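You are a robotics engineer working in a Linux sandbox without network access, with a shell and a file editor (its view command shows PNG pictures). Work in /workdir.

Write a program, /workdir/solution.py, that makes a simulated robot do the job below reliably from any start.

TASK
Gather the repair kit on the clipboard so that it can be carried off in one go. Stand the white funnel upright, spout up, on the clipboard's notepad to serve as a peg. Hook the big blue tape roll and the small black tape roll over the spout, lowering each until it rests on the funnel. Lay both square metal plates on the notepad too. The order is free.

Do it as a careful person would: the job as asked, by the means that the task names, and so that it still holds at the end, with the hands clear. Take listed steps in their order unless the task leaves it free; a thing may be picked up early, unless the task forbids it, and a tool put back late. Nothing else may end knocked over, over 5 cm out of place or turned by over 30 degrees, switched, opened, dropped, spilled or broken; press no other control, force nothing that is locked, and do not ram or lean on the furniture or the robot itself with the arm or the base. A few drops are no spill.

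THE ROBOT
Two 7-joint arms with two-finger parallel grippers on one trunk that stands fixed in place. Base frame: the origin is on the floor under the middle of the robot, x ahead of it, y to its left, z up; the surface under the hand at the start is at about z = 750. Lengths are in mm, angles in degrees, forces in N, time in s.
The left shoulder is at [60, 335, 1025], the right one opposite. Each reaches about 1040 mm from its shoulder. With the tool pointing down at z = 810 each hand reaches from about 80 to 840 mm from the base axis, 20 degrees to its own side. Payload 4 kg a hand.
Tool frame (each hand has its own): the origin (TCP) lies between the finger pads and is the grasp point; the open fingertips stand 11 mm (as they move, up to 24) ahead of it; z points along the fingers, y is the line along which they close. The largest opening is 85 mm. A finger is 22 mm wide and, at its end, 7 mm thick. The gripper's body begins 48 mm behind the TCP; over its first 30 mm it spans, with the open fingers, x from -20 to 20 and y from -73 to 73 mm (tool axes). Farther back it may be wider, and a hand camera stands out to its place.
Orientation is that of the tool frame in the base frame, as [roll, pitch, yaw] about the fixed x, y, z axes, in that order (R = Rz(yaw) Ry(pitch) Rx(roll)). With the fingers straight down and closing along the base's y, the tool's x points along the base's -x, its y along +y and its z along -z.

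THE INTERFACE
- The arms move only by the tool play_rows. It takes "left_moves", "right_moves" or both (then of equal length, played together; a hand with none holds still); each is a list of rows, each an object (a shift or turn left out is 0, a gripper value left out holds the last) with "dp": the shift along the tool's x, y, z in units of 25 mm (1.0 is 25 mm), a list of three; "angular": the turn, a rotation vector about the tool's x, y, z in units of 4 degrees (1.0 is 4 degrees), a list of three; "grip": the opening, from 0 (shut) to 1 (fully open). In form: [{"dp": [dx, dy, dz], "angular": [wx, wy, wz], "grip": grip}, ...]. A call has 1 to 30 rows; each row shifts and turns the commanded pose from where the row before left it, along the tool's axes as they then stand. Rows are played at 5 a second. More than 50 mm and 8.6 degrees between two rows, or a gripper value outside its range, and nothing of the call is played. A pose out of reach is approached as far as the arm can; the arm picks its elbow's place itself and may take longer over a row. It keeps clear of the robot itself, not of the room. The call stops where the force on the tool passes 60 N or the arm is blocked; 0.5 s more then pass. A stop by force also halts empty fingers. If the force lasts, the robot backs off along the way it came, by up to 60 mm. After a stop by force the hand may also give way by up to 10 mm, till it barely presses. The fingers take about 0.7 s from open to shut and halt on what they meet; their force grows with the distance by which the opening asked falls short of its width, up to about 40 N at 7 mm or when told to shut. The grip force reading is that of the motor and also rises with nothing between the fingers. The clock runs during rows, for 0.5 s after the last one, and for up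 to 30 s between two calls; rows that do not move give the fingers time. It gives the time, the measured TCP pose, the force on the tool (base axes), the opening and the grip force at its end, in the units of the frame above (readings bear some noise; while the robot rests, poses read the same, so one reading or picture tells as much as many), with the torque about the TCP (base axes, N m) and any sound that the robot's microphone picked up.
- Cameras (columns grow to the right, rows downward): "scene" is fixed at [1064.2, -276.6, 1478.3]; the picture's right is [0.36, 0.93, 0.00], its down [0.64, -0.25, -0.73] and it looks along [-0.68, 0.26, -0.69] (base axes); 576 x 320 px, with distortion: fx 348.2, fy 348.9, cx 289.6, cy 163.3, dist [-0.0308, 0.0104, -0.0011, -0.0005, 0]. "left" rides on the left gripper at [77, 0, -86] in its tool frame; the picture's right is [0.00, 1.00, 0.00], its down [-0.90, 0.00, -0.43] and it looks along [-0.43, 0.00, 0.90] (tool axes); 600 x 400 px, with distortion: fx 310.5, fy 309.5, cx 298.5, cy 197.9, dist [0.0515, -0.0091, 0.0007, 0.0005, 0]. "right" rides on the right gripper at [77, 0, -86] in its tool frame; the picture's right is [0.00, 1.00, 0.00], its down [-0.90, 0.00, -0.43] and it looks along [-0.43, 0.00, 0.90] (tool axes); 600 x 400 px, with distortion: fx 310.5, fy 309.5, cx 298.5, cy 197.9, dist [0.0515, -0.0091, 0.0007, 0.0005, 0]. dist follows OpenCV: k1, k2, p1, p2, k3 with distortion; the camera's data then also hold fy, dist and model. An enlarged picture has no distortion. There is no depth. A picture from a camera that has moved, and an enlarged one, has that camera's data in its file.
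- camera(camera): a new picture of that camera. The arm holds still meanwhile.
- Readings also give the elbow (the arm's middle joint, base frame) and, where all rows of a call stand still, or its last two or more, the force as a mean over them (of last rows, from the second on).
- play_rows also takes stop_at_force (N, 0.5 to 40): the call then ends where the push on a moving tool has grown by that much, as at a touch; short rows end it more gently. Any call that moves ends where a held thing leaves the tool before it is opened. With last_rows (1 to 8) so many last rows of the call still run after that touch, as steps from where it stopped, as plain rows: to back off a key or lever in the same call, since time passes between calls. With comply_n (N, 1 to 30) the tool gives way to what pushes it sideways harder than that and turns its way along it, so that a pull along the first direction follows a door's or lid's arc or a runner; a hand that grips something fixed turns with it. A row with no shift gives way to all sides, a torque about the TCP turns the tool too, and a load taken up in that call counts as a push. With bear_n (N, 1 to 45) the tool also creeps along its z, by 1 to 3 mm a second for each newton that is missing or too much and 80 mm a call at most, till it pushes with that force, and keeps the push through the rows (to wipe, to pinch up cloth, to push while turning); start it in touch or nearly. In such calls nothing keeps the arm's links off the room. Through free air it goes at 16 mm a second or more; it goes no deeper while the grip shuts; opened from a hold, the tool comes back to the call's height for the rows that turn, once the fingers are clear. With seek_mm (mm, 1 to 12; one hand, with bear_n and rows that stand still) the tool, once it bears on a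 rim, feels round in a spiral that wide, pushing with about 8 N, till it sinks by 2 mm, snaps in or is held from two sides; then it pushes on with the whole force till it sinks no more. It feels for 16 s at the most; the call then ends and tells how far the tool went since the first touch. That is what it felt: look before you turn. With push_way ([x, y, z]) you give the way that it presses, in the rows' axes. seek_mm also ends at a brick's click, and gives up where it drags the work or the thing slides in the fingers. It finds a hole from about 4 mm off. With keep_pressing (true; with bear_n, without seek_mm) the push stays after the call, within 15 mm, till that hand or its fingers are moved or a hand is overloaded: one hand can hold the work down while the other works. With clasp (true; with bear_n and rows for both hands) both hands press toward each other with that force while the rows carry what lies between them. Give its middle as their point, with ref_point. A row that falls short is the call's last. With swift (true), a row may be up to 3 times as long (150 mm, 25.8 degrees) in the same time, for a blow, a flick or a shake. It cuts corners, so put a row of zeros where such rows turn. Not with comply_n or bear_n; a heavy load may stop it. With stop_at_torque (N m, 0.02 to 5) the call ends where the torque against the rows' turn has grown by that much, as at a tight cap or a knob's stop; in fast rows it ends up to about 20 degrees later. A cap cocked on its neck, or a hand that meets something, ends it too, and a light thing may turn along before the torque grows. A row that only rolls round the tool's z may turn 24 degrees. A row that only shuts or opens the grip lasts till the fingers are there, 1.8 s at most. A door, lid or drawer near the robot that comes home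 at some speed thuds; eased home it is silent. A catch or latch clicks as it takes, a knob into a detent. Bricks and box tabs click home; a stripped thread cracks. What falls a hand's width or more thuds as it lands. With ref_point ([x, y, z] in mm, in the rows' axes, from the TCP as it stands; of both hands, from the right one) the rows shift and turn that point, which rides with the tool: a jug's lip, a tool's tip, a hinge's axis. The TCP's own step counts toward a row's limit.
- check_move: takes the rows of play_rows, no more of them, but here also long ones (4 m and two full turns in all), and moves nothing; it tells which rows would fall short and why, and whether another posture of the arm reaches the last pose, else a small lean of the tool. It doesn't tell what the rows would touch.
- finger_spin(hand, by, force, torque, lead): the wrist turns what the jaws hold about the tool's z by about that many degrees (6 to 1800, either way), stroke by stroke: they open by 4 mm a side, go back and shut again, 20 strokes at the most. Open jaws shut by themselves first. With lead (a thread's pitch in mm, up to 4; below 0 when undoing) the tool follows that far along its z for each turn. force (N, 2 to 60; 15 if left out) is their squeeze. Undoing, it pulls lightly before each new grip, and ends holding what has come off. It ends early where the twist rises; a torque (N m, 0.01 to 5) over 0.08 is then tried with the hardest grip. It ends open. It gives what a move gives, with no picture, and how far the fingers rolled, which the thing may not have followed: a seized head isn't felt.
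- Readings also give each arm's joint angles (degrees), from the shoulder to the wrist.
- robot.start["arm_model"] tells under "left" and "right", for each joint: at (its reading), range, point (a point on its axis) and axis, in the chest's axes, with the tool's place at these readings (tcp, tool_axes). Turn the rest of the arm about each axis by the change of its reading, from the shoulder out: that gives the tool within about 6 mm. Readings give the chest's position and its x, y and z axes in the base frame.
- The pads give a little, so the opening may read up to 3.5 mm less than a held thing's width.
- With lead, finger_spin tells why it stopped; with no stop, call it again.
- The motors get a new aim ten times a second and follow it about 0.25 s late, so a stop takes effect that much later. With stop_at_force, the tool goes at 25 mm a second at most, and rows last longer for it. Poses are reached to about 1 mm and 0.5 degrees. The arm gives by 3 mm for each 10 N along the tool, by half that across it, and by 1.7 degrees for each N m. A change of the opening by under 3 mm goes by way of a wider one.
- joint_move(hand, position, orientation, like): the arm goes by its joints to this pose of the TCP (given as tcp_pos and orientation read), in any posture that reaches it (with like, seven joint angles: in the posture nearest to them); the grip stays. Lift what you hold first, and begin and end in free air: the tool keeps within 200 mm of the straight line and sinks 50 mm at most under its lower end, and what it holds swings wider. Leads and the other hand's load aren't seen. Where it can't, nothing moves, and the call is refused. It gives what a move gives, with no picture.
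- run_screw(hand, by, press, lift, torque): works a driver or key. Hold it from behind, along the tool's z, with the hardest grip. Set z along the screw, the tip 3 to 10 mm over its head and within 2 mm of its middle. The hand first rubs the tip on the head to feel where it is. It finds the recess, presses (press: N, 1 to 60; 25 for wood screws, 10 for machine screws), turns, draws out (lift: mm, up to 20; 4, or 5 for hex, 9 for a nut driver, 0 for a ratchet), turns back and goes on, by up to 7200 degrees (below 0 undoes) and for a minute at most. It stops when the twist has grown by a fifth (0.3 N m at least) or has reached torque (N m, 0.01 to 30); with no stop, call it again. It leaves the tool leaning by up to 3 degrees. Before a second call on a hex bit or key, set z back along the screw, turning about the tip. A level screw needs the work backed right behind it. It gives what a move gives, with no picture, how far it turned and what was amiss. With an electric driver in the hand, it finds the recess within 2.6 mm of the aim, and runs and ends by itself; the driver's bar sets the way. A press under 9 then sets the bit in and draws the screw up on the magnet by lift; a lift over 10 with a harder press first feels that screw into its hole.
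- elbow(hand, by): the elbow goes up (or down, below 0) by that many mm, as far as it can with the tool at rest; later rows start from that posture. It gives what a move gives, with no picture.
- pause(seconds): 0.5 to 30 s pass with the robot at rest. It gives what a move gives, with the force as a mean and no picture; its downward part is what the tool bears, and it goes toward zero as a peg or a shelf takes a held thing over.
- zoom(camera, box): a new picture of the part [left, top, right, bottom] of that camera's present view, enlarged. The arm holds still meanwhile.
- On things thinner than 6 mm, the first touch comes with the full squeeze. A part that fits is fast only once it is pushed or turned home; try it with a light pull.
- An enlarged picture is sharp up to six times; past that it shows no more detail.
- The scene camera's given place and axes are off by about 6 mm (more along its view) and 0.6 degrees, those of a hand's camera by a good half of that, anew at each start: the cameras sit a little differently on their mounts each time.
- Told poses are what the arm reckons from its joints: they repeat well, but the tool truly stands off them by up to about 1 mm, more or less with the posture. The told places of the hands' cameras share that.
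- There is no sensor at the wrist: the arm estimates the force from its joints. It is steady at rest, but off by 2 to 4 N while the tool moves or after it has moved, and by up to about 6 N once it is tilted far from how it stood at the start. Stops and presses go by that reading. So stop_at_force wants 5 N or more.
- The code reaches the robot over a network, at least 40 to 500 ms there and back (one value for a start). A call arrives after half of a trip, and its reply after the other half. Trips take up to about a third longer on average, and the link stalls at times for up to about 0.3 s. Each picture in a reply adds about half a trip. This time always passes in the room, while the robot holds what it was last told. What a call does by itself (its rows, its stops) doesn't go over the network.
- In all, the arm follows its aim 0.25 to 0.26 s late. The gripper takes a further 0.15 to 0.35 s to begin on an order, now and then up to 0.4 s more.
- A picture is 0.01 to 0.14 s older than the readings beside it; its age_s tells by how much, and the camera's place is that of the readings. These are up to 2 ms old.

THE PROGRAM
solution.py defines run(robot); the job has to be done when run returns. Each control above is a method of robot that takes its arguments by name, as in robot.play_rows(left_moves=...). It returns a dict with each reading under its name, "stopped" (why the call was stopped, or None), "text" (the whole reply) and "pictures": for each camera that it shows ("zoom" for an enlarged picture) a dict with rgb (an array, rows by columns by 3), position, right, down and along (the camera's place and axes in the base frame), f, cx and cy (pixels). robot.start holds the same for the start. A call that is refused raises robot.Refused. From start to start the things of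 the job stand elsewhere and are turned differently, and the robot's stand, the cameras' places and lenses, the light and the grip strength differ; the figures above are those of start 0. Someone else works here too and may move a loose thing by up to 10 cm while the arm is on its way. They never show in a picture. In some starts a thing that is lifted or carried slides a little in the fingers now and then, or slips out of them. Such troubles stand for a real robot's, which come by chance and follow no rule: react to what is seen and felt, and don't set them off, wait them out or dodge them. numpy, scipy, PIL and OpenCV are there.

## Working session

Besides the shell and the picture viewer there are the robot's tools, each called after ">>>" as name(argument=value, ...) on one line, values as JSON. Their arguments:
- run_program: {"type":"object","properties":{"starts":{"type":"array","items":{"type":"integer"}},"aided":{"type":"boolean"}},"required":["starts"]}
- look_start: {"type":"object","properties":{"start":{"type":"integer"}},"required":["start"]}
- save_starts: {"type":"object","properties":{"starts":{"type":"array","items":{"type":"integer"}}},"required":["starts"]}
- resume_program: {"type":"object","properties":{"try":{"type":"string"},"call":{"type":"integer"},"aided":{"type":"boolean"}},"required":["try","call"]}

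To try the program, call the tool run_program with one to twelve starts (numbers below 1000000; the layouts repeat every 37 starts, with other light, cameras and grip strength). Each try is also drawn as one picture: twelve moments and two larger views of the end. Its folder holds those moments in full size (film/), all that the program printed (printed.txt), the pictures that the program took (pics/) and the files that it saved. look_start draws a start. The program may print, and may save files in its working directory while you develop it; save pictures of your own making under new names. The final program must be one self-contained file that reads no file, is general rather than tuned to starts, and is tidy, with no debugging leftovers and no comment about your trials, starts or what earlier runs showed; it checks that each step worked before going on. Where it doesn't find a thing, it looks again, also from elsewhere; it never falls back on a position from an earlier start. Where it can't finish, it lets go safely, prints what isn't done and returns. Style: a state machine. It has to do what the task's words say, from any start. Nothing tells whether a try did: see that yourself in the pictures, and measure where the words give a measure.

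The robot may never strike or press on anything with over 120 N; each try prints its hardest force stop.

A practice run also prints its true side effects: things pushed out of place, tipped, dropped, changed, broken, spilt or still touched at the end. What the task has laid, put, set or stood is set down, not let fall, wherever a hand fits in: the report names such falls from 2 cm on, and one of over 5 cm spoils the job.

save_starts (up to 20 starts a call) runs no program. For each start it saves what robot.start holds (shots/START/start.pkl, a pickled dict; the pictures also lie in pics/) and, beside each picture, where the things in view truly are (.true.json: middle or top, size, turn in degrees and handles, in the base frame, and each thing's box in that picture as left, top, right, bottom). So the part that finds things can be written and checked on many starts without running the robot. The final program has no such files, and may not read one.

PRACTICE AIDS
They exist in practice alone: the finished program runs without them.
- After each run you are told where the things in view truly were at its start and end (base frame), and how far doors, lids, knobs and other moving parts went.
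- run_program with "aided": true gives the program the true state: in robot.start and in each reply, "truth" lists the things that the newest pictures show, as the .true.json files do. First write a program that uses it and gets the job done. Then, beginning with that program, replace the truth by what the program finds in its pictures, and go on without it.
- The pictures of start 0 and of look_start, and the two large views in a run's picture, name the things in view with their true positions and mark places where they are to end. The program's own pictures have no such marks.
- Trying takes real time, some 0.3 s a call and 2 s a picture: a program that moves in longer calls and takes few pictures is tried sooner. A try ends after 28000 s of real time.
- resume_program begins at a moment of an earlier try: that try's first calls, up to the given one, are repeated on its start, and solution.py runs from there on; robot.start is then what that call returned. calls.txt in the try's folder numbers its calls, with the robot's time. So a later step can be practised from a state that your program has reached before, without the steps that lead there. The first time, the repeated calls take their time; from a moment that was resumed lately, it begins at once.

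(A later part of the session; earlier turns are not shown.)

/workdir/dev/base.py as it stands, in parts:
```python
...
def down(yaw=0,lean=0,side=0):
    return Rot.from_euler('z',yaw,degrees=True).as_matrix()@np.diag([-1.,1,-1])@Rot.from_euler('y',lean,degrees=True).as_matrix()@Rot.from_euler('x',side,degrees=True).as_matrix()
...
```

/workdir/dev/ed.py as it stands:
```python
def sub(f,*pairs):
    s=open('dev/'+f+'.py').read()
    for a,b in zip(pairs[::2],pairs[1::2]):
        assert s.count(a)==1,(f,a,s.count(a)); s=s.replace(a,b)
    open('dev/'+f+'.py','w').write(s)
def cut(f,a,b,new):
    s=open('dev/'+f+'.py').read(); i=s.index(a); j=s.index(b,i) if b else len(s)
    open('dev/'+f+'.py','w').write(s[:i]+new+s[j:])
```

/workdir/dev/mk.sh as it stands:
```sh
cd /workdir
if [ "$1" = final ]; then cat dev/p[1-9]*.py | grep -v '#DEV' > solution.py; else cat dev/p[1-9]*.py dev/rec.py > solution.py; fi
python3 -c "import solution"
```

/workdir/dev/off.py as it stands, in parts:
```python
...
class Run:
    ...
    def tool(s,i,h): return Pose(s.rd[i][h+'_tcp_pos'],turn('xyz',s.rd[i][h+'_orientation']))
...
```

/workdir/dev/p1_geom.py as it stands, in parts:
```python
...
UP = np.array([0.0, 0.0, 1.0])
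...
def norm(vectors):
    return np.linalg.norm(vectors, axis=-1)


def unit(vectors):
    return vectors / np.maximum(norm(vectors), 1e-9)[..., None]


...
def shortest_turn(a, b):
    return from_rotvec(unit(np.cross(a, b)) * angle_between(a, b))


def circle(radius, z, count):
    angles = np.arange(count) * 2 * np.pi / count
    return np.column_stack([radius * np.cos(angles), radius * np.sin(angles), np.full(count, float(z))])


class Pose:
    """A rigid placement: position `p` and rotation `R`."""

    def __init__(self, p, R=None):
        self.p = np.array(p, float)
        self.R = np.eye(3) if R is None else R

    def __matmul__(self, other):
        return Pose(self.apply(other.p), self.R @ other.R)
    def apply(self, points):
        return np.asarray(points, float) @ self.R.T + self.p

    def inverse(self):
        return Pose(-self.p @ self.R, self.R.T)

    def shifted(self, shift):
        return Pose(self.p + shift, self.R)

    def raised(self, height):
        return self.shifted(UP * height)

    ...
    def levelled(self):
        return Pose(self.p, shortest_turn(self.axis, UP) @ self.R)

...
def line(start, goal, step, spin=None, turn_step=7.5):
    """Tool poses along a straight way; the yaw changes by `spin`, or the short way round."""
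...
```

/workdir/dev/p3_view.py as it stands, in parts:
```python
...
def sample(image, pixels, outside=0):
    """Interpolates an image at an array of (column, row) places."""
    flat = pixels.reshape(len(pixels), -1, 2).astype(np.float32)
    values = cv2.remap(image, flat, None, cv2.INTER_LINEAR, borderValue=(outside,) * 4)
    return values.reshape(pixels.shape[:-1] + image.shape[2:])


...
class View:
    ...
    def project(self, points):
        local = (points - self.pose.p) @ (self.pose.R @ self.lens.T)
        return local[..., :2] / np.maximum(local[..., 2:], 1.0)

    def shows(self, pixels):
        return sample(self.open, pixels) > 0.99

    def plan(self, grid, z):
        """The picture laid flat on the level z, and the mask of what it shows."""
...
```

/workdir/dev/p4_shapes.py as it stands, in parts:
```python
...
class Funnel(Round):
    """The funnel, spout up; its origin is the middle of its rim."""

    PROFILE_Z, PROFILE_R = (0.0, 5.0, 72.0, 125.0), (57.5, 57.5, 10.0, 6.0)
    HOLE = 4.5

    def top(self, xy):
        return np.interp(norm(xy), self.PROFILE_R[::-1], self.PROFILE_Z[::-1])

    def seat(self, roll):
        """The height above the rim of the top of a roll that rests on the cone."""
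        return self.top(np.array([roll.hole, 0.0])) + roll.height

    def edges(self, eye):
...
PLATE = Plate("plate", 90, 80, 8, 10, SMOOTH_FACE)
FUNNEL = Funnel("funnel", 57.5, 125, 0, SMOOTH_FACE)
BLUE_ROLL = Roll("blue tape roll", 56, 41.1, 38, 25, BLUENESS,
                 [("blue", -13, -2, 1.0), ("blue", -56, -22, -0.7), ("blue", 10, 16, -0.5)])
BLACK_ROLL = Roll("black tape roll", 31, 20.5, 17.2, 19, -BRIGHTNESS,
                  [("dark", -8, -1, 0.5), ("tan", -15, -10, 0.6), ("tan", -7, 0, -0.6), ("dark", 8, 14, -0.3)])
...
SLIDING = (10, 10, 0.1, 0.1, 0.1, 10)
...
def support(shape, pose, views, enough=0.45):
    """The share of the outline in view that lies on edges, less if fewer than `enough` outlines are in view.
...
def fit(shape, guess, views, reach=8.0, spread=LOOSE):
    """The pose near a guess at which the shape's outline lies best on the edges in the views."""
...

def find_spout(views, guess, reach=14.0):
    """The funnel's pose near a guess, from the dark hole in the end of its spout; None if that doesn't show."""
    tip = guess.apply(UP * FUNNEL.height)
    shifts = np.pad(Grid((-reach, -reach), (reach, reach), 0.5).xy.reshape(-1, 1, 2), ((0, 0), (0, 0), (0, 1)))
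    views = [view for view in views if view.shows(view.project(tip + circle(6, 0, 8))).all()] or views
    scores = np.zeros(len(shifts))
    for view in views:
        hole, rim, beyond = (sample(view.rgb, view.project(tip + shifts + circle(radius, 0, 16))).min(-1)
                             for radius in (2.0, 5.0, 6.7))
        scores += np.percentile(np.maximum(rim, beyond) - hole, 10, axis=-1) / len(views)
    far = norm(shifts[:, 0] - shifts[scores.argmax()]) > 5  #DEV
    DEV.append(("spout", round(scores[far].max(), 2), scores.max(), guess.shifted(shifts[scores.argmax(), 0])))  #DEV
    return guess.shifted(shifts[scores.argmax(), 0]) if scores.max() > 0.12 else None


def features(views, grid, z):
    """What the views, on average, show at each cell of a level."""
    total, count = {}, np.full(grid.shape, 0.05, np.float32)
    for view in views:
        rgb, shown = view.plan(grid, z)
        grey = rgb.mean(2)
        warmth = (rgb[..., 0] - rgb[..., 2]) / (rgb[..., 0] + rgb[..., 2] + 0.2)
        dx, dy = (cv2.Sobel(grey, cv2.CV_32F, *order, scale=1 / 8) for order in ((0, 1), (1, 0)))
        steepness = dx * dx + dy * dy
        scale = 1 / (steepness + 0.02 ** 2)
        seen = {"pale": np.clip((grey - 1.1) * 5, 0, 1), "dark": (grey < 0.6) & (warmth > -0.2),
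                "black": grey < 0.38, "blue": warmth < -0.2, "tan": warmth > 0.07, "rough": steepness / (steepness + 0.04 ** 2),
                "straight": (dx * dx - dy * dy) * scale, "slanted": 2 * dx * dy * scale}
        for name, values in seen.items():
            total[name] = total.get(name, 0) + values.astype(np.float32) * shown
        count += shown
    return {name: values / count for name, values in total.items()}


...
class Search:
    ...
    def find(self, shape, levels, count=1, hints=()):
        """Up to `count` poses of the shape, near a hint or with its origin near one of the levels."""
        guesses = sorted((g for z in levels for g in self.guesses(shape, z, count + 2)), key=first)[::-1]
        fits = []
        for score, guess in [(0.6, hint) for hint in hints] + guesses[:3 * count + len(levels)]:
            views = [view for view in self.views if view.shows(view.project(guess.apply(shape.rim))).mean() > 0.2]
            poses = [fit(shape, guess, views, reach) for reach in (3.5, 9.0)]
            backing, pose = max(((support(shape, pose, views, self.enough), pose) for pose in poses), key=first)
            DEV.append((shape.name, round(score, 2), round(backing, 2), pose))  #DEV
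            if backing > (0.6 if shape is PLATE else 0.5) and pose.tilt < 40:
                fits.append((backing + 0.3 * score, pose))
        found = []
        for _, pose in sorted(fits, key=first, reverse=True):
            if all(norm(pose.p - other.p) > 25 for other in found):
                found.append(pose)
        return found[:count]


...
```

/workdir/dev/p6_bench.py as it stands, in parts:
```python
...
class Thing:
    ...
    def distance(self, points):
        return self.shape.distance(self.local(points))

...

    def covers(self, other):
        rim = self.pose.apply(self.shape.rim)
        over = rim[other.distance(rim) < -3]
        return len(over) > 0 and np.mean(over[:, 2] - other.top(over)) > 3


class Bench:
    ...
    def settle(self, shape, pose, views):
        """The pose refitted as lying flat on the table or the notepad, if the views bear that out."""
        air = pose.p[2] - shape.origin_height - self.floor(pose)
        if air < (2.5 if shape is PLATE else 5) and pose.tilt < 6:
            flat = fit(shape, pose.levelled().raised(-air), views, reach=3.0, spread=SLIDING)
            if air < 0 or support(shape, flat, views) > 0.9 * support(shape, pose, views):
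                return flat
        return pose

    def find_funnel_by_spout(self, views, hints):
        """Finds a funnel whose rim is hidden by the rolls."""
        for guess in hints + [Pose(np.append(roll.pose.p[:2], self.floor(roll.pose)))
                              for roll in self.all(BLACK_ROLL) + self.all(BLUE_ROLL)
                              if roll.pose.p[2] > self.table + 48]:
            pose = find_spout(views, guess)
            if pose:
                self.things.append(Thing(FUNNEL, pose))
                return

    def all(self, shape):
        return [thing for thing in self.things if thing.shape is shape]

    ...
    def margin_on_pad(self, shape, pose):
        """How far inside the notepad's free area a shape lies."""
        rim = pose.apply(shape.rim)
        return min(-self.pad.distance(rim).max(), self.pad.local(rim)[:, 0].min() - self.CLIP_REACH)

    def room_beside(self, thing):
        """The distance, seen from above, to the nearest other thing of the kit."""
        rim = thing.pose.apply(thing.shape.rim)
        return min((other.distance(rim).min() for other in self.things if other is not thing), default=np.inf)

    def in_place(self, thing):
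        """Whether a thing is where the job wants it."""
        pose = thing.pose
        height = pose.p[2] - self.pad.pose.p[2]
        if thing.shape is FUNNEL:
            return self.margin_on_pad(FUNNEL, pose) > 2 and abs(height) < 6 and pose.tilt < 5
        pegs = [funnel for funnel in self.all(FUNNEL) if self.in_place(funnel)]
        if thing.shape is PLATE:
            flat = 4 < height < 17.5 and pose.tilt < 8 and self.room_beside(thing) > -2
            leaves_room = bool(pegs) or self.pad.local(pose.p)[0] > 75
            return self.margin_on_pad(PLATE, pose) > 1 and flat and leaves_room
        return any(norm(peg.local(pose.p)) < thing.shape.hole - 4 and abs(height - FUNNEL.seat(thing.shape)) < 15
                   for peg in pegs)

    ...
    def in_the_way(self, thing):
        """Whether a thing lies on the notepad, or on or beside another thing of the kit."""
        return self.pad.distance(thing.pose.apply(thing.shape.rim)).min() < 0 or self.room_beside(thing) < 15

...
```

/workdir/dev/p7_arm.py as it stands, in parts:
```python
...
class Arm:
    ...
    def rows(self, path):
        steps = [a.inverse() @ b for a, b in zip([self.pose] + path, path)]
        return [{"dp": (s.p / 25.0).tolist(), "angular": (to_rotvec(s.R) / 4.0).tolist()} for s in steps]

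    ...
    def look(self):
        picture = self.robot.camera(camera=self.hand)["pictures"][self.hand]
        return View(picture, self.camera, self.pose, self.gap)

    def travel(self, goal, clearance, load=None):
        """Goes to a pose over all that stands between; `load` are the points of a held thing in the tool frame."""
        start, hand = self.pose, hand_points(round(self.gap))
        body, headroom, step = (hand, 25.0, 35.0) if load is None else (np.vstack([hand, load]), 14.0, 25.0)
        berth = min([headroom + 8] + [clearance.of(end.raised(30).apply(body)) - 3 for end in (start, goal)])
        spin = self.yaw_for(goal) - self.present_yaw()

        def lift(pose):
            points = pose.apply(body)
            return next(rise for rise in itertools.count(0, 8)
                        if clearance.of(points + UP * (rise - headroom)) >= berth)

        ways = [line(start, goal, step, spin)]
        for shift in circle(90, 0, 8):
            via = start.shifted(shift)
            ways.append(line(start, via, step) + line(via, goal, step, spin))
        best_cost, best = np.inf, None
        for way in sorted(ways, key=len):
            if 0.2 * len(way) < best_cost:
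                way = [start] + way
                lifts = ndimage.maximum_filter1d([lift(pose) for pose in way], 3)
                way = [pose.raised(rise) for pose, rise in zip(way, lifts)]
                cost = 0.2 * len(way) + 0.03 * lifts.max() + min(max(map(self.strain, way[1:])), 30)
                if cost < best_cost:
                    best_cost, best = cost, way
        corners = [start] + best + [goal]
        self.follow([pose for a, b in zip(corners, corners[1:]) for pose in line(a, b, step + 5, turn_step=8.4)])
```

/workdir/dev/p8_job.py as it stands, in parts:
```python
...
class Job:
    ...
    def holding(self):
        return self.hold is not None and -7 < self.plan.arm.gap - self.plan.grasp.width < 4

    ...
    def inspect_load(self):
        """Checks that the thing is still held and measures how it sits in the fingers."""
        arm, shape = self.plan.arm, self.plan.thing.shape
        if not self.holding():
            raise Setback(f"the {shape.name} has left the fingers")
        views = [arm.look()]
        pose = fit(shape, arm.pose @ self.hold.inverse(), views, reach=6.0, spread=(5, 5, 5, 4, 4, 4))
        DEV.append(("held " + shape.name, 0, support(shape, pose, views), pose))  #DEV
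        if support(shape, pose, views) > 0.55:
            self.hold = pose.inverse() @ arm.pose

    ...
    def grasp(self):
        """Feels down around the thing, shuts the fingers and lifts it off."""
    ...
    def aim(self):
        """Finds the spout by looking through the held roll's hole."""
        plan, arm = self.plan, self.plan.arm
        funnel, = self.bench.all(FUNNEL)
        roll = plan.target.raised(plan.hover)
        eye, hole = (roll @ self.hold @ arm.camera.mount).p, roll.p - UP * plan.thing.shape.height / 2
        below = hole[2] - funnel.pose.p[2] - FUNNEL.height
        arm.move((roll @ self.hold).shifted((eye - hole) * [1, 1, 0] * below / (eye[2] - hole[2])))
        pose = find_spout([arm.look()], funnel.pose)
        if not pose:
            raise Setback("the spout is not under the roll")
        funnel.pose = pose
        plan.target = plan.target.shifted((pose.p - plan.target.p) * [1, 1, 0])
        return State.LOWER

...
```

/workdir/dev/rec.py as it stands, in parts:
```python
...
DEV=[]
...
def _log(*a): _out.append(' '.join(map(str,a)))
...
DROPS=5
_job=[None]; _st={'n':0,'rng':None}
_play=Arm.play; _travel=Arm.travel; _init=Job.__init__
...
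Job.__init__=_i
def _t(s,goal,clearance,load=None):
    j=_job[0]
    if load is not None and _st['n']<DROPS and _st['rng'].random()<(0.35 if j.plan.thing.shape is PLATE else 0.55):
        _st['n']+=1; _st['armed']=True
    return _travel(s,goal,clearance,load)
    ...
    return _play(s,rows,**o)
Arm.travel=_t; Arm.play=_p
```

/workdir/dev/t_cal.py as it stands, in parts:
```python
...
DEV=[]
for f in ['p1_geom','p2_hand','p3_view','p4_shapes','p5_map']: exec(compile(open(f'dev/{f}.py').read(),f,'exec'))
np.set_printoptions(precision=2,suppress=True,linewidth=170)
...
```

```bash
cd /workdir && cat > /tmp/e.py <<'E'
import sys; sys.path.insert(0,'dev')
from ed import *
cut('p4_shapes','def find_spout(','def features(','''def find_spout(views, places):
    """The one of the places at which the views show the dark hole in the spout's end; None if there is none."""
    total, count = np.zeros((2, len(places)))
    for view in views:
        hole, rim, beyond = (sample(view.rgb, view.project(places[:, None] + circle(radius, 0, 16))).min(-1)
                             for radius in (2.0, 5.0, 6.7))
        shown = view.shows(view.project(places)) | (len(views) == 1)
        total += shown * np.percentile(np.maximum(rim, beyond) - hole, 10, axis=-1)
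        count += shown
    scores = total / np.maximum(count, min(len(views), 3))
    far = norm(places - places[scores.argmax()]) > 5  #DEV
    DEV.append(("spout", round(scores[far].max(), 2), scores.max(), Pose(places[scores.argmax()])))  #DEV
    return places[scores.argmax()] if scores.max() > 0.12 else None


def shift_to_spout(views, funnel):
    """The funnel's pose, shifted to where its spout shows; None if that doesn't."""
    expected = funnel.apply(UP * FUNNEL.height)
    end = find_spout(views, expected + patch(14, 0.5))
    return None if end is None else funnel.shifted(end - expected)


def tilt_to_spout(views, funnel):
    """The funnel's pose, tilted about the middle of its rim to where its spout shows."""
    end = find_spout(views, funnel.p + FUNNEL.height * unit(patch(72, 1.5) + UP * FUNNEL.height))
    return funnel if end is None else Pose(funnel.p, shortest_turn(funnel.axis, end - funnel.p) @ funnel.R)


''')
sub('p4_shapes','''            poses = [fit(shape, guess, views, reach) for reach in (3.5, 9.0)]
''','''            poses = [fit(shape, guess, views, reach) for reach in (3.5, 9.0)]
            if shape is FUNNEL:
                poses.append(fit(shape, tilt_to_spout(views, poses[-1]), views, 5.0))
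''')
sub('p1_geom','''class Pose:''','''def patch(reach, step):
    """Points in a level square about the origin."""
    steps = np.arange(-reach, reach + step / 2, step)
    return np.array(list(itertools.product(steps, steps, [0.0])))


class Pose:''')
sub('p6_bench','pose = find_spout(views, guess)','pose = shift_to_spout(views, guess)')
sub('p8_job','pose = find_spout([arm.look()], funnel.pose)','pose = shift_to_spout([arm.look()], funnel.pose)')
E
python3 /tmp/e.py && sh dev/mk.sh && export OMP_NUM_THREADS=1 && time python3 dev/t6.py runs/012_start19 runs/012_start12 runs/012_start21
```

```text
/012_start19 20 11s |not 0.99 (0.59) |pla 0.94 0.91 |fun 0.76 |blu 1.00 |bla 0.95 (0.55)
/012_start19 75 11s |not 0.99 (0.53) |pla 0.94 0.69 |fun 0.86[1, 0, 6, 0, 3, 0] |blu 0.67 |bla 0.95
/012_start19 112 11s |not 0.93 (0.58) |pla 0.91 0.74 |fun 0.81 |blu 0.71 |bla 0.95 (0.50)
/012_start19 177 10s |not 0.87 (0.53) |pla 0.85 0.64 |fun 0.90[2, -6, 1, 0, 4, 5] |blu 0.99 |bla 0.91 (0.46)
/012_start19 238 10s |not 0.84 (0.42) |pla MISSING[0, 0] |fun 0.89[1, -19, 1, 0, 17, 17] |blu 0.99 |bla 0.90 (0.49)
/012_start19 270 10s |not 0.84 (0.47) |pla MISSING[0, 0] |fun 0.86[1, -18, 1, 0, 17, 17] |blu 0.99 |bla 0.92 (0.41)
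/012_start19 300 11s |not 0.85 (0.47) |pla MISSING[0, 0] |fun 0.90[1, -19, 2, 0, 17, 17] |blu 1.00 |bla 0.90 (0.46)
/012_start19 331 10s |not 0.83 (0.64) |pla MISSING[0, 0] |fun 0.88[2, -18, 1, 0, 16, 17] |blu 0.99 |bla 0.90 (0.50)
/012_start19 361 10s |not 0.81 (0.56) |pla MISSING[0, 0] |fun 0.84[2, -18, 1, 0, 16, 17] |blu 0.99 |bla 0.91 (0.48)
/012_start19 404 11s |not 0.87 (0.50) |pla 0.91 MISSING[0, 0] |fun 0.86[6, 1, 3, 0, 4, 4] |blu 1.00 |bla 0.90 (0.46)
/012_start19 507 10s |not 0.99 (0.58) |pla 0.98 0.66 |fun 0.60 |blu 0.98 |bla 0.86 (0.42)
/012_start19 547 10s |not 0.97 (0.49) |pla 0.88 0.79 |fun 0.58 |blu 0.98 |bla 0.85 (0.45)
/012_start12 20 12s |not 0.98 (0.54) |pla 0.98 0.93 |fun 0.82 |blu 0.99 |bla 0.97
/012_start12 57 11s |not 0.99 (0.47) |pla 0.96 0.84 |fun 0.84 |blu 0.99 |bla 0.86
/012_start12 114 12s |not 0.99 (0.50) |pla 0.97 0.65 |fun 0.82 |blu 0.99 |bla 0.97
/012_start12 170 10s |not 0.89 (0.47) |pla 0.74 MISSING[0, 0] |fun 0.87[-14, 4, 3, 0, 14, 14] |blu 0.99 |bla 0.96 (0.49)
/012_start12 216 11s |not 0.87 (0.50) |pla 0.90 0.76 |fun 0.91[0, -4, 3, 0, 4, 4] |blu 0.98 |bla 0.96 (0.44)
/012_start12 276 11s |not 0.99 (0.64) |pla 0.67 0.69 |fun 0.91 |blu 0.99 |bla 0.96 (0.42)
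/012_start12 321 12s |not 0.98 (0.56) |pla 0.75 0.66 |fun 0.80 |blu 0.98 |bla 0.95 (0.41)
/012_start12 387 9s |not 0.98 (0.41) |pla 0.82 0.66 |fun 0.58 |blu 0.98 |bla 0.85 (0.41)
/012_start21 20 12s |not 0.95 (0.57) |pla 0.99 0.94 |fun 0.83 |blu 1.00[1, 1, 3, 0, 0, 0] |bla 0.96
/012_start21 59 11s |not 0.93 (0.49) |pla 0.99 0.94 |fun 0.84 |blu 0.88 |bla 0.93
/012_start21 96 11s |not 0.88 (0.54) |pla 0.91 0.87 |fun 0.91[1, 2, 7, 0, 0, 0] |blu 0.98[1, 1, 4, 0, 0, 0] |bla 0.91 (0.47)
/012_start21 133 11s |not 0.93 (0.66) |pla 0.98 0.84 |fun 0.86 (0.42) |blu 0.93 |bla 0.94 (0.46)
/012_start21 190 9s |not 0.84 |pla 0.83 0.84 |fun 0.86[-14, 1, 5, 0, 15, 15] |blu 0.87 |bla 0.89 (0.45)
/012_start21 220 9s |not 0.83 (0.47) |pla 0.88 0.86 |fun 0.86[-14, 0, 4, 0, 14, 15] |blu 0.95 |bla 0.94 (0.43)
/012_start21 266 9s |not 0.95 (0.53) |pla 0.86 0.75 |fun 0.87 |blu 0.91 |bla 0.92
/012_start21 351 8s |not 0.95 (0.46) |pla 0.84 0.85 |fun 0.51 |blu 0.89 |bla 0.79
real	2m57.138s
user	5m48.120s
sys	0m1.768s
```

```bash
cd /workdir && cat > /tmp/e.py <<'E'
import sys; sys.path.insert(0,'dev')
from ed import *
sub('p4_shapes',
'''    HOLE = 4.5
''','''    HOLE, TAPER = 4.5, 0.15
''',
'''            if backing > (0.6 if shape is PLATE else 0.5) and pose.tilt < 40:
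''','''            expected = any(norm(pose.p - hint.p) < 5 for hint in hints)
            if backing > (0.6 if shape is PLATE and not expected else 0.5) and pose.tilt < 40:
''')
sub('p6_bench',
'''        if air < (2.5 if shape is PLATE else 5) and pose.tilt < 6:
            flat = fit(shape, pose.levelled().raised(-air), views, reach=3.0, spread=SLIDING)
            if air < 0 or support(shape, flat, views) > 0.9 * support(shape, pose, views):
''','''        most_air, share = {PLATE: (2.5, 0.9), FUNNEL: (9, 0.75)}.get(shape, (5, 0.9))
        if air < most_air and pose.tilt < 6:
            flat = fit(shape, pose.levelled().raised(-air), views, reach=3.0, spread=SLIDING)
            if air < 0 or support(shape, flat, views) > share * support(shape, pose, views):
''',
'''    def room_beside(self, thing):
        """The distance, seen from above, to the nearest other thing of the kit."""
        rim = thing.pose.apply(thing.shape.rim)
        return min((other.distance(rim).min() for other in self.things if other is not thing), default=np.inf)

''','',
'''    def covers(self, other):''','''    def room(self, things):
        """The distance, seen from above, to the nearest other one of the things."""
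        rim = self.pose.apply(self.shape.rim)
        return min((other.distance(rim).min() for other in things if other is not self), default=np.inf)

    def covers(self, other):''',
'''            return self.margin_on_pad(FUNNEL, pose) > 2 and abs(height) < 6 and pose.tilt < 5
''','''            upright = abs(height) < 9 and pose.tilt < 5 and thing.room(self.all(PLATE)) > -3
            return self.margin_on_pad(FUNNEL, pose) > 2 and upright
''',
'self.room_beside(thing) > -2','thing.room(self.all(PLATE) + self.all(FUNNEL)) > -3',
'self.room_beside(thing) < 15','thing.room(self.things) < 15')
sub('p7_arm','load]), 14.0, 25.0)','load]), 20.0, 25.0)')
sub('p8_job','''        views = [arm.look()]
        pose = fit(shape, arm.pose @ self.hold.inverse()''','''        if shape is FUNNEL and arm.gap < grasp.width - 1:
            # The spout tapers, so the opening tells how far it has slid down.
            self.hold = grasp.tool.raised((grasp.width - arm.gap) / FUNNEL.TAPER)
        views = [arm.look()]
        pose = fit(shape, arm.pose @ self.hold.inverse()''',
'''        arm, shape = self.plan.arm, self.plan.thing.shape
        if not self.holding():''','''        arm, grasp, shape = self.plan.arm, self.plan.grasp, self.plan.thing.shape
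        if not self.holding():''')
cut('rec','def _t(s,goal','Arm.travel=_t','''PROB={PLATE:0.0,FUNNEL:0.3,BLUE_ROLL:0.65,BLACK_ROLL:0.8}
def _t(s,goal,clearance,load=None):
    j=_job[0]
    if load is not None and _st['n']<DROPS and _st['rng'].random()<PROB[j.plan.thing.shape]:
        _st['n']+=1; _st['armed']=True
    return _travel(s,goal,clearance,load)
def _p(s,rows,**o):
    if _st.pop('armed',False):
        k=int(_st['rng'].integers(len(rows)//3,len(rows))); j=_job[0]; sh=j.plan.thing.shape
        _play(s,rows[:k]); _play(s,[{'grip':min((j.plan.grasp.width+(40 if sh is FUNNEL else 7))/85,1)}])
        _log('   DROP',sh.name,k,len(rows),(s.pose@j.hold.inverse()).p)
        _play(s,s.rows(line(s.pose,s.pose.raised(40),20))); _play(s,[{'grip':0}])
        return 'sim drop of '+sh.name
    return _play(s,rows,**o)
''')
E
python3 /tmp/e.py && sh dev/mk.sh
```

```text
(no output)
```

>>> run_program(starts=[23,24,25,26,27,29], aided=true)

```text
start 23: the program ran to its end; ended at 907 s after 422 calls; force stops 0; side effects: blue tape was dropped, not set down; picture: runs/013_start23/film.png
truly, at the start (base frame, mm): funnel middle [674.0, -97.0, 812.0], turned -111.0 degrees; notepad middle [438.0, -210.0, 760.0], turned 94.0 degrees; masking tape middle [447.0, 46.0, 762.0], turned -122.0 degrees; insulating tape middle [583.0, 66.0, 759.0], turned 52.0 degrees; adapter plate middle [345.0, 200.0, 757.0], turned 98.0 degrees; adapter plate middle [506.0, 235.0, 757.0], turned -15.0 degrees; spray bottle trigger middle [787.0, 300.0, 975.0], turned to -0.0 degrees (shut 0.0, open 20.0); clipboard middle [447.0, -225.0, 756.0], turned 92.0 degrees; spray bottle middle [750.0, 300.0, 885.0], turned 180.0 degrees; black air line middle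 [405.0, 351.0, 753.0]; lid middle [830.0, 200.0, 958.0], turned 90.0 degrees; clipboard clip middle [451.0, -345.0, 769.0], turned to -0.4 degrees (shut 0.0, open 45.0); hex key middle [690.0, 120.0, 752.0], turned 100.0 degrees; lid middle [850.0, 100.0, 958.0], turned 90.0 degrees; chocolate mix bottle middle [830.0, 200.0, 856.0], turned 90.0 degrees; lid middle [780.0, -230.0, 829.0], turned 90.0 degrees
truly, at the end (base frame, mm): funnel middle [435.0, -255.0, 828.0], turned -153.0 degrees; notepad middle [438.0, -210.0, 760.0], turned 94.0 degrees; masking tape middle [442.0, -256.0, 812.0], turned 176.0 degrees; insulating tape middle [444.0, -251.0, 837.0], turned 74.0 degrees; adapter plate middle [486.0, -113.0, 773.0], turned -177.0 degrees; adapter plate middle [385.0, -123.0, 773.0], turned 3.0 degrees; grey data lead middle [521.0, -705.0, 752.0]; black air line middle [405.0, 351.0, 753.0]; clipboard clip middle [451.0, -345.0, 769.0], turned to -0.4 degrees (shut 0.0, open 45.0)
truly, parts that move: spray bottle trigger turns from 0 (shut) to 20 (open) degrees: -0 at the start, -0 to -0 on the way, -0 at the end; clipboard clip turns from 0 (shut) to 45 (open) degrees: -0.4 at the start, -0.6 to -0.4 on the way, -0.4 at the end; dial turns from 0 (shut) to 355 (open) degrees: 0 at the start, 0 to 0 on the way, 0 at the end
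carry: sim drop of blue tape roll
carry: sim drop of blue tape roll
carry: sim drop of blue tape roll
carry: sim drop of black tape roll
carry: sim drop of black tape roll
lower: the black tape roll did not come to rest in its place
The repair kit is gathered on the clipboard.

start 24: the program ran to its end; ended at 365 s after 196 calls; force stops 0; side effects: insulating tape was dropped, not set down; picture: runs/013_start24/film.png
truly, at the start (base frame, mm): funnel middle [719.0, -75.0, 812.0], turned 69.0 degrees; notepad middle [438.0, -210.0, 760.0], turned 94.0 degrees; masking tape middle [521.0, 187.0, 762.0], turned -5.0 degrees; insulating tape middle [624.0, 65.0, 759.0], turned 98.0 degrees; adapter plate middle [381.0, 151.0, 757.0], turned 12.0 degrees; adapter plate middle [382.0, 279.0, 757.0], turned 51.0 degrees; spray bottle trigger middle [787.0, 300.0, 975.0], turned to -0.0 degrees (shut 0.0, open 20.0); spray bottle middle [750.0, 300.0, 885.0], turned -180.0 degrees; clipboard clip middle [451.0, -344.0, 769.0], turned to -0.4 degrees (shut 0.0, open 45.0); clipboard middle [447.0, -225.0, 756.0], turned 92.0 degrees; lid middle [830.0, 200.0, 958.0], turned 90.0 degrees; hex key middle [690.0, 120.0, 752.0], turned 100.0 degrees; black air line middle [407.0, 357.0, 753.0]; lid middle [850.0, 100.0, 958.0], turned 90.0 degrees; chocolate mix bottle middle [830.0, 200.0, 856.0], turned 90.0 degrees; lid middle [780.0, -230.0, 829.0], turned 90.0 degrees
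truly, at the end (base frame, mm): funnel middle [464.0, -224.0, 828.0], turned 60.0 degrees; notepad middle [438.0, -210.0, 760.0], turned 94.0 degrees; masking tape middle [459.0, -233.0, 811.0], turned 0.0 degrees; insulating tape middle [459.0, -233.0, 837.0], turned 29.0 degrees; adapter plate middle [485.0, -114.0, 773.0], turned 4.0 degrees; adapter plate middle [385.0, -120.0, 773.0], turned 95.0 degrees; grey data lead middle [521.0, -705.0, 752.0]; black air line middle [407.0, 357.0, 753.0]; clipboard clip middle [451.0, -344.0, 769.0], turned to -0.4 degrees (shut 0.0, open 45.0)
truly, parts that move: spray bottle trigger turns from 0 (shut) to 20 (open) degrees: -0 at the start, -0 to -0 on the way, -0 at the end; clipboard clip turns from 0 (shut) to 45 (open) degrees: -0.4 at the start, -0.6 to -0.4 on the way, -0.4 at the end; dial turns from 0 (shut) to 355 (open) degrees: 0 at the start, 0 to 0 on the way, 0 at the end
carry: sim drop of funnel
carry: sim drop of black tape roll
carry: sim drop of black tape roll
The repair kit is gathered on the clipboard.

start 25: the program ran to its end; ended at 463 s after 237 calls; force stops 0; side effects: blue tape was dropped, not set down; picture: runs/013_start25/film.png
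truly, at the start (base frame, mm): funnel middle [669.0, -269.0, 812.0], turned -102.0 degrees; notepad middle [438.0, -260.0, 760.0], turned 94.0 degrees; masking tape middle [393.0, -26.0, 762.0], turned -179.0 degrees; insulating tape middle [590.0, 20.0, 759.0], turned -121.0 degrees; adapter plate middle [401.0, 107.0, 757.0], turned 108.0 degrees; adapter plate middle [423.0, 243.0, 757.0], turned -173.0 degrees; spray bottle trigger middle [787.0, 250.0, 975.0], turned to -0.0 degrees (shut 0.0, open 20.0); spray bottle middle [750.0, 250.0, 885.0], turned -180.0 degrees; lid middle [830.0, 150.0, 958.0], turned 90.0 degrees; hex key middle [690.0, 70.0, 752.0], turned 100.0 degrees; black air line middle [405.0, 302.0, 753.0]; lid middle [850.0, 50.0, 958.0], turned 90.0 degrees; clipboard middle [447.0, -275.0, 756.0], turned 92.0 degrees; chocolate mix bottle middle [830.0, 150.0, 856.0], turned 90.0 degrees; clipboard clip middle [451.0, -394.0, 769.0], turned to -0.4 degrees (shut 0.0, open 45.0); vanilla mix bottle middle [850.0, 50.0, 856.0], turned 90.0 degrees
truly, at the end (base frame, mm): funnel middle [450.0, -325.0, 828.0], turned -122.0 degrees; notepad middle [438.0, -260.0, 760.0], turned 94.0 degrees; masking tape middle [460.0, -314.0, 811.0], turned 147.0 degrees; insulating tape middle [457.0, -316.0, 837.0], turned -121.0 degrees; adapter plate middle [489.0, -164.0, 773.0], turned -176.0 degrees; adapter plate middle [383.0, -171.0, 773.0], turned -177.0 degrees; grey data lead middle [521.0, -755.0, 752.0]; clipboard clip middle [451.0, -394.0, 769.0], turned to -0.4 degrees (shut 0.0, open 45.0); black air line middle [405.0, 302.0, 753.0]
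truly, parts that move: spray bottle trigger turns from 0 (shut) to 20 (open) degrees: -0 at the start, -0 to -0 on the way, -0 at the end; clipboard clip turns from 0 (shut) to 45 (open) degrees: -0.4 at the start, -0.6 to -0.4 on the way, -0.4 at the end; dial turns from 0 (shut) to 355 (open) degrees: 0 at the start, 0 to 0 on the way, 0 at the end; kitchen scale tare button slides from 0 (shut) to 2 (open) mm: -0 at the start, -0 to -0 on the way, -0 at the end
carry: sim drop of blue tape roll
carry: sim drop of blue tape roll
carry: sim drop of blue tape roll
The repair kit is gathered on the clipboard.

start 26: the program ran to its end; ended at 1791 s after 813 calls; force stops 0; side effects: blue tape tipped; insulating tape tipped; blue tape was dropped, not set down; insulating tape was dropped, not set down; picture: runs/013_start26/film.png
truly, at the start (base frame, mm): funnel middle [708.0, -148.0, 812.0], turned 179.0 degrees; notepad middle [438.0, -260.0, 760.0], turned 94.0 degrees; masking tape middle [476.0, -29.0, 762.0], turned -6.0 degrees; insulating tape middle [587.0, 157.0, 759.0], turned 1.0 degrees; adapter plate middle [426.0, 118.0, 757.0], turned -20.0 degrees; adapter plate middle [360.0, 285.0, 757.0], turned 7.0 degrees; clipboard middle [447.0, -275.0, 756.0], turned 92.0 degrees; clipboard clip middle [451.0, -394.0, 769.0], turned to -0.4 degrees (shut 0.0, open 45.0); black air line middle [405.0, 302.0, 753.0]; spray bottle trigger middle [787.0, 250.0, 975.0], turned to -0.0 degrees (shut 0.0, open 20.0); lid middle [780.0, -280.0, 829.0], turned 90.0 degrees; lid middle [830.0, 150.0, 958.0], turned 90.0 degrees; spray bottle middle [750.0, 250.0, 885.0], turned -180.0 degrees; sprinkle jar middle [780.0, -280.0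, 791.0], turned 90.0 degrees; hex key middle [690.0, 70.0, 752.0], turned 100.0 degrees
truly, at the end (base frame, mm): funnel middle [444.0, -290.0, 828.0], turned 165.0 degrees; notepad middle [438.0, -260.0, 760.0], turned 94.0 degrees; masking tape middle [456.0, -292.0, 811.0], turned -75.0 degrees; insulating tape middle [475.0, -229.0, 796.0], turned -16.0 degrees; adapter plate middle [485.0, -166.0, 773.0], turned 4.0 degrees; adapter plate middle [383.0, -169.0, 773.0], turned 4.0 degrees; grey data lead middle [521.0, -755.0, 752.0]; clipboard clip middle [451.0, -394.0, 769.0], turned to -0.4 degrees (shut 0.0, open 45.0); black air line middle [405.0, 302.0, 753.0]
truly, parts that move: clipboard clip turns from 0 (shut) to 45 (open) degrees: -0.4 at the start, -0.4 to -0.4 on the way, -0.4 at the end; spray bottle trigger turns from 0 (shut) to 20 (open) degrees: -0 at the start, -0 to -0 on the way, -0 at the end; dial turns from 0 (shut) to 355 (open) degrees: 0 at the start, 0 to 0 on the way, 0 at the end
carry: sim drop of blue tape roll
carry: sim drop of blue tape roll
carry: sim drop of blue tape roll
carry: sim drop of blue tape roll
carry: sim drop of black tape roll
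choose: no way to get: black tape roll over the spout
choose: no way to get: black tape roll over the spout
choose: no way to get: black tape roll over the spout
choose: no way to get: black tape roll over the spout
choose: no way to get: black tape roll over the spout
choose: no way to get: black tape roll over the spout
choose: no way to get: black tape roll over the spout
choose: no way to get: black tape roll over the spout
choose: no way to get: black tape roll over the spout
choose: no way to get: black tape roll over the spout
choose: no way to get: black tape roll over the spout
choose: no way to get: black tape roll over the spout
choose: no way to get: black tape roll over the spout
choose: no way to get: black tape roll over the spout
choose: no way to get: black tape roll over the spout
choose: no way to get: black tape roll over the spout
choose: no way to get: black tape roll over the spout
choose: no way to get: black tape roll over the spout
choose: no way to get: black tape roll over the spout
choose: no way to get: black tape roll over the spout
choose: no way to get: black tape roll over the spout
Not done: black tape roll over the spout

start 27: the program ran to its end; ended at 705 s after 369 calls; force stops 0; side effects: insulating tape was dropped, not set down; picture: runs/013_start27/film.png
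truly, at the start (base frame, mm): funnel middle [708.0, -155.0, 812.0], turned -155.0 degrees; notepad middle [438.0, -310.0, 760.0], turned 94.0 degrees; masking tape middle [409.0, -67.0, 762.0], turned -3.0 degrees; insulating tape middle [572.0, 13.0, 759.0], turned 162.0 degrees; adapter plate middle [377.0, 85.0, 757.0], turned 96.0 degrees; adapter plate middle [409.0, 214.0, 757.0], turned 81.0 degrees; spray bottle trigger middle [787.0, 200.0, 975.0], turned to -0.0 degrees (shut 0.0, open 20.0); clipboard middle [447.0, -325.0, 756.0], turned 92.0 degrees; lid middle [830.0, 100.0, 958.0], turned 90.0 degrees; spray bottle middle [750.0, 200.0, 885.0], turned -180.0 degrees; clipboard clip middle [451.0, -444.0, 769.0], turned to -0.4 degrees (shut 0.0, open 45.0); lid middle [850.0, 0.0, 958.0], turned 90.0 degrees; hex key middle [690.0, 20.0, 752.0], turned 100.0 degrees; chocolate mix bottle middle [830.0, 100.0, 856.0], turned 90.0 degrees; lid middle [780.0, -330.0, 829.0], turned 90.0 degrees; black air line middle [405.0, 252.0, 753.0]
truly, at the end (base frame, mm): funnel middle [428.0, -351.0, 828.0], turned -160.0 degrees; notepad middle [438.0, -310.0, 760.0], turned 94.0 degrees; masking tape middle [443.0, -345.0, 812.0], turned -11.0 degrees; insulating tape middle [440.0, -346.0, 837.0], turned -128.0 degrees; adapter plate middle [382.0, -224.0, 773.0], turned 94.0 degrees; adapter plate middle [483.0, -212.0, 773.0], turned 94.0 degrees; clipboard clip middle [451.0, -444.0, 769.0], turned to -0.4 degrees (shut 0.0, open 45.0); grey data lead middle [521.0, -805.0, 752.0]
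truly, parts that move: spray bottle trigger turns from 0 (shut) to 20 (open) degrees: -0 at the start, -0 to -0 on the way, -0 at the end; clipboard clip turns from 0 (shut) to 45 (open) degrees: -0.4 at the start, -0.6 to -0.4 on the way, -0.4 at the end; dial turns from 0 (shut) to 355 (open) degrees: 0 at the start, 0 to 0 on the way, 0 at the end
carry: stopped in row 10 (left hand): the held thing left the tool; the commanded pose is now the measured one
carry: sim drop of black tape roll
carry: sim drop of black tape roll
carry: sim drop of black tape roll
carry: sim drop of black tape roll
carry: sim drop of black tape roll
The repair kit is gathered on the clipboard.

start 29: the program ran to its end; ended at 458 s after 202 calls; force stops 0; side effects: none; picture: runs/013_start29/film.png
truly, at the start (base frame, mm): funnel middle [680.0, -98.0, 812.0], turned 169.0 degrees; notepad middle [438.0, -210.0, 760.0], turned 94.0 degrees; masking tape middle [429.0, 55.0, 762.0], turned 28.0 degrees; insulating tape middle [754.0, 22.0, 759.0], turned 15.0 degrees; adapter plate middle [345.0, 200.0, 757.0], turned 98.0 degrees; adapter plate middle [540.0, 263.0, 757.0], turned -25.0 degrees; clipboard middle [447.0, -225.0, 756.0], turned 92.0 degrees; clipboard clip middle [451.0, -344.0, 769.0], turned to -0.4 degrees (shut 0.0, open 45.0); black air line middle [406.0, 352.0, 753.0]; lid middle [780.0, -230.0, 829.0], turned 90.0 degrees; spray bottle trigger middle [787.0, 300.0, 975.0], turned to -0.0 degrees (shut 0.0, open 20.0); sprinkle jar middle [780.0, -230.0, 791.0], turned 90.0 degrees; spray bottle middle [750.0, 300.0, 885.0], turned -180.0 degrees; lid middle [830.0, 200.0, 958.0], turned 90.0 degrees; hex key middle [690.0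, 120.0, 752.0], turned 100.0 degrees
truly, at the end (base frame, mm): funnel middle [431.0, -246.0, 828.0], turned 163.0 degrees; notepad middle [438.0, -210.0, 760.0], turned 94.0 degrees; masking tape middle [442.0, -248.0, 811.0], turned 15.0 degrees; insulating tape middle [441.0, -249.0, 837.0], turned 15.0 degrees; adapter plate middle [485.0, -114.0, 773.0], turned 4.0 degrees; adapter plate middle [382.0, -120.0, 773.0], turned 4.0 degrees; grey data lead middle [521.0, -705.0, 752.0]; black air line middle [406.0, 352.0, 753.0]; clipboard clip middle [451.0, -344.0, 769.0], turned to -0.4 degrees (shut 0.0, open 45.0)
truly, parts that move: clipboard clip turns from 0 (shut) to 45 (open) degrees: -0.4 at the start, -0.6 to -0.4 on the way, -0.4 at the end; spray bottle trigger turns from 0 (shut) to 20 (open) degrees: -0 at the start, -0 to -0 on the way, -0 at the end; dial turns from 0 (shut) to 355 (open) degrees: 0 at the start, 0 to 0 on the way, 0 at the end
carry: sim drop of blue tape roll
The repair kit is gathered on the clipboard.
```

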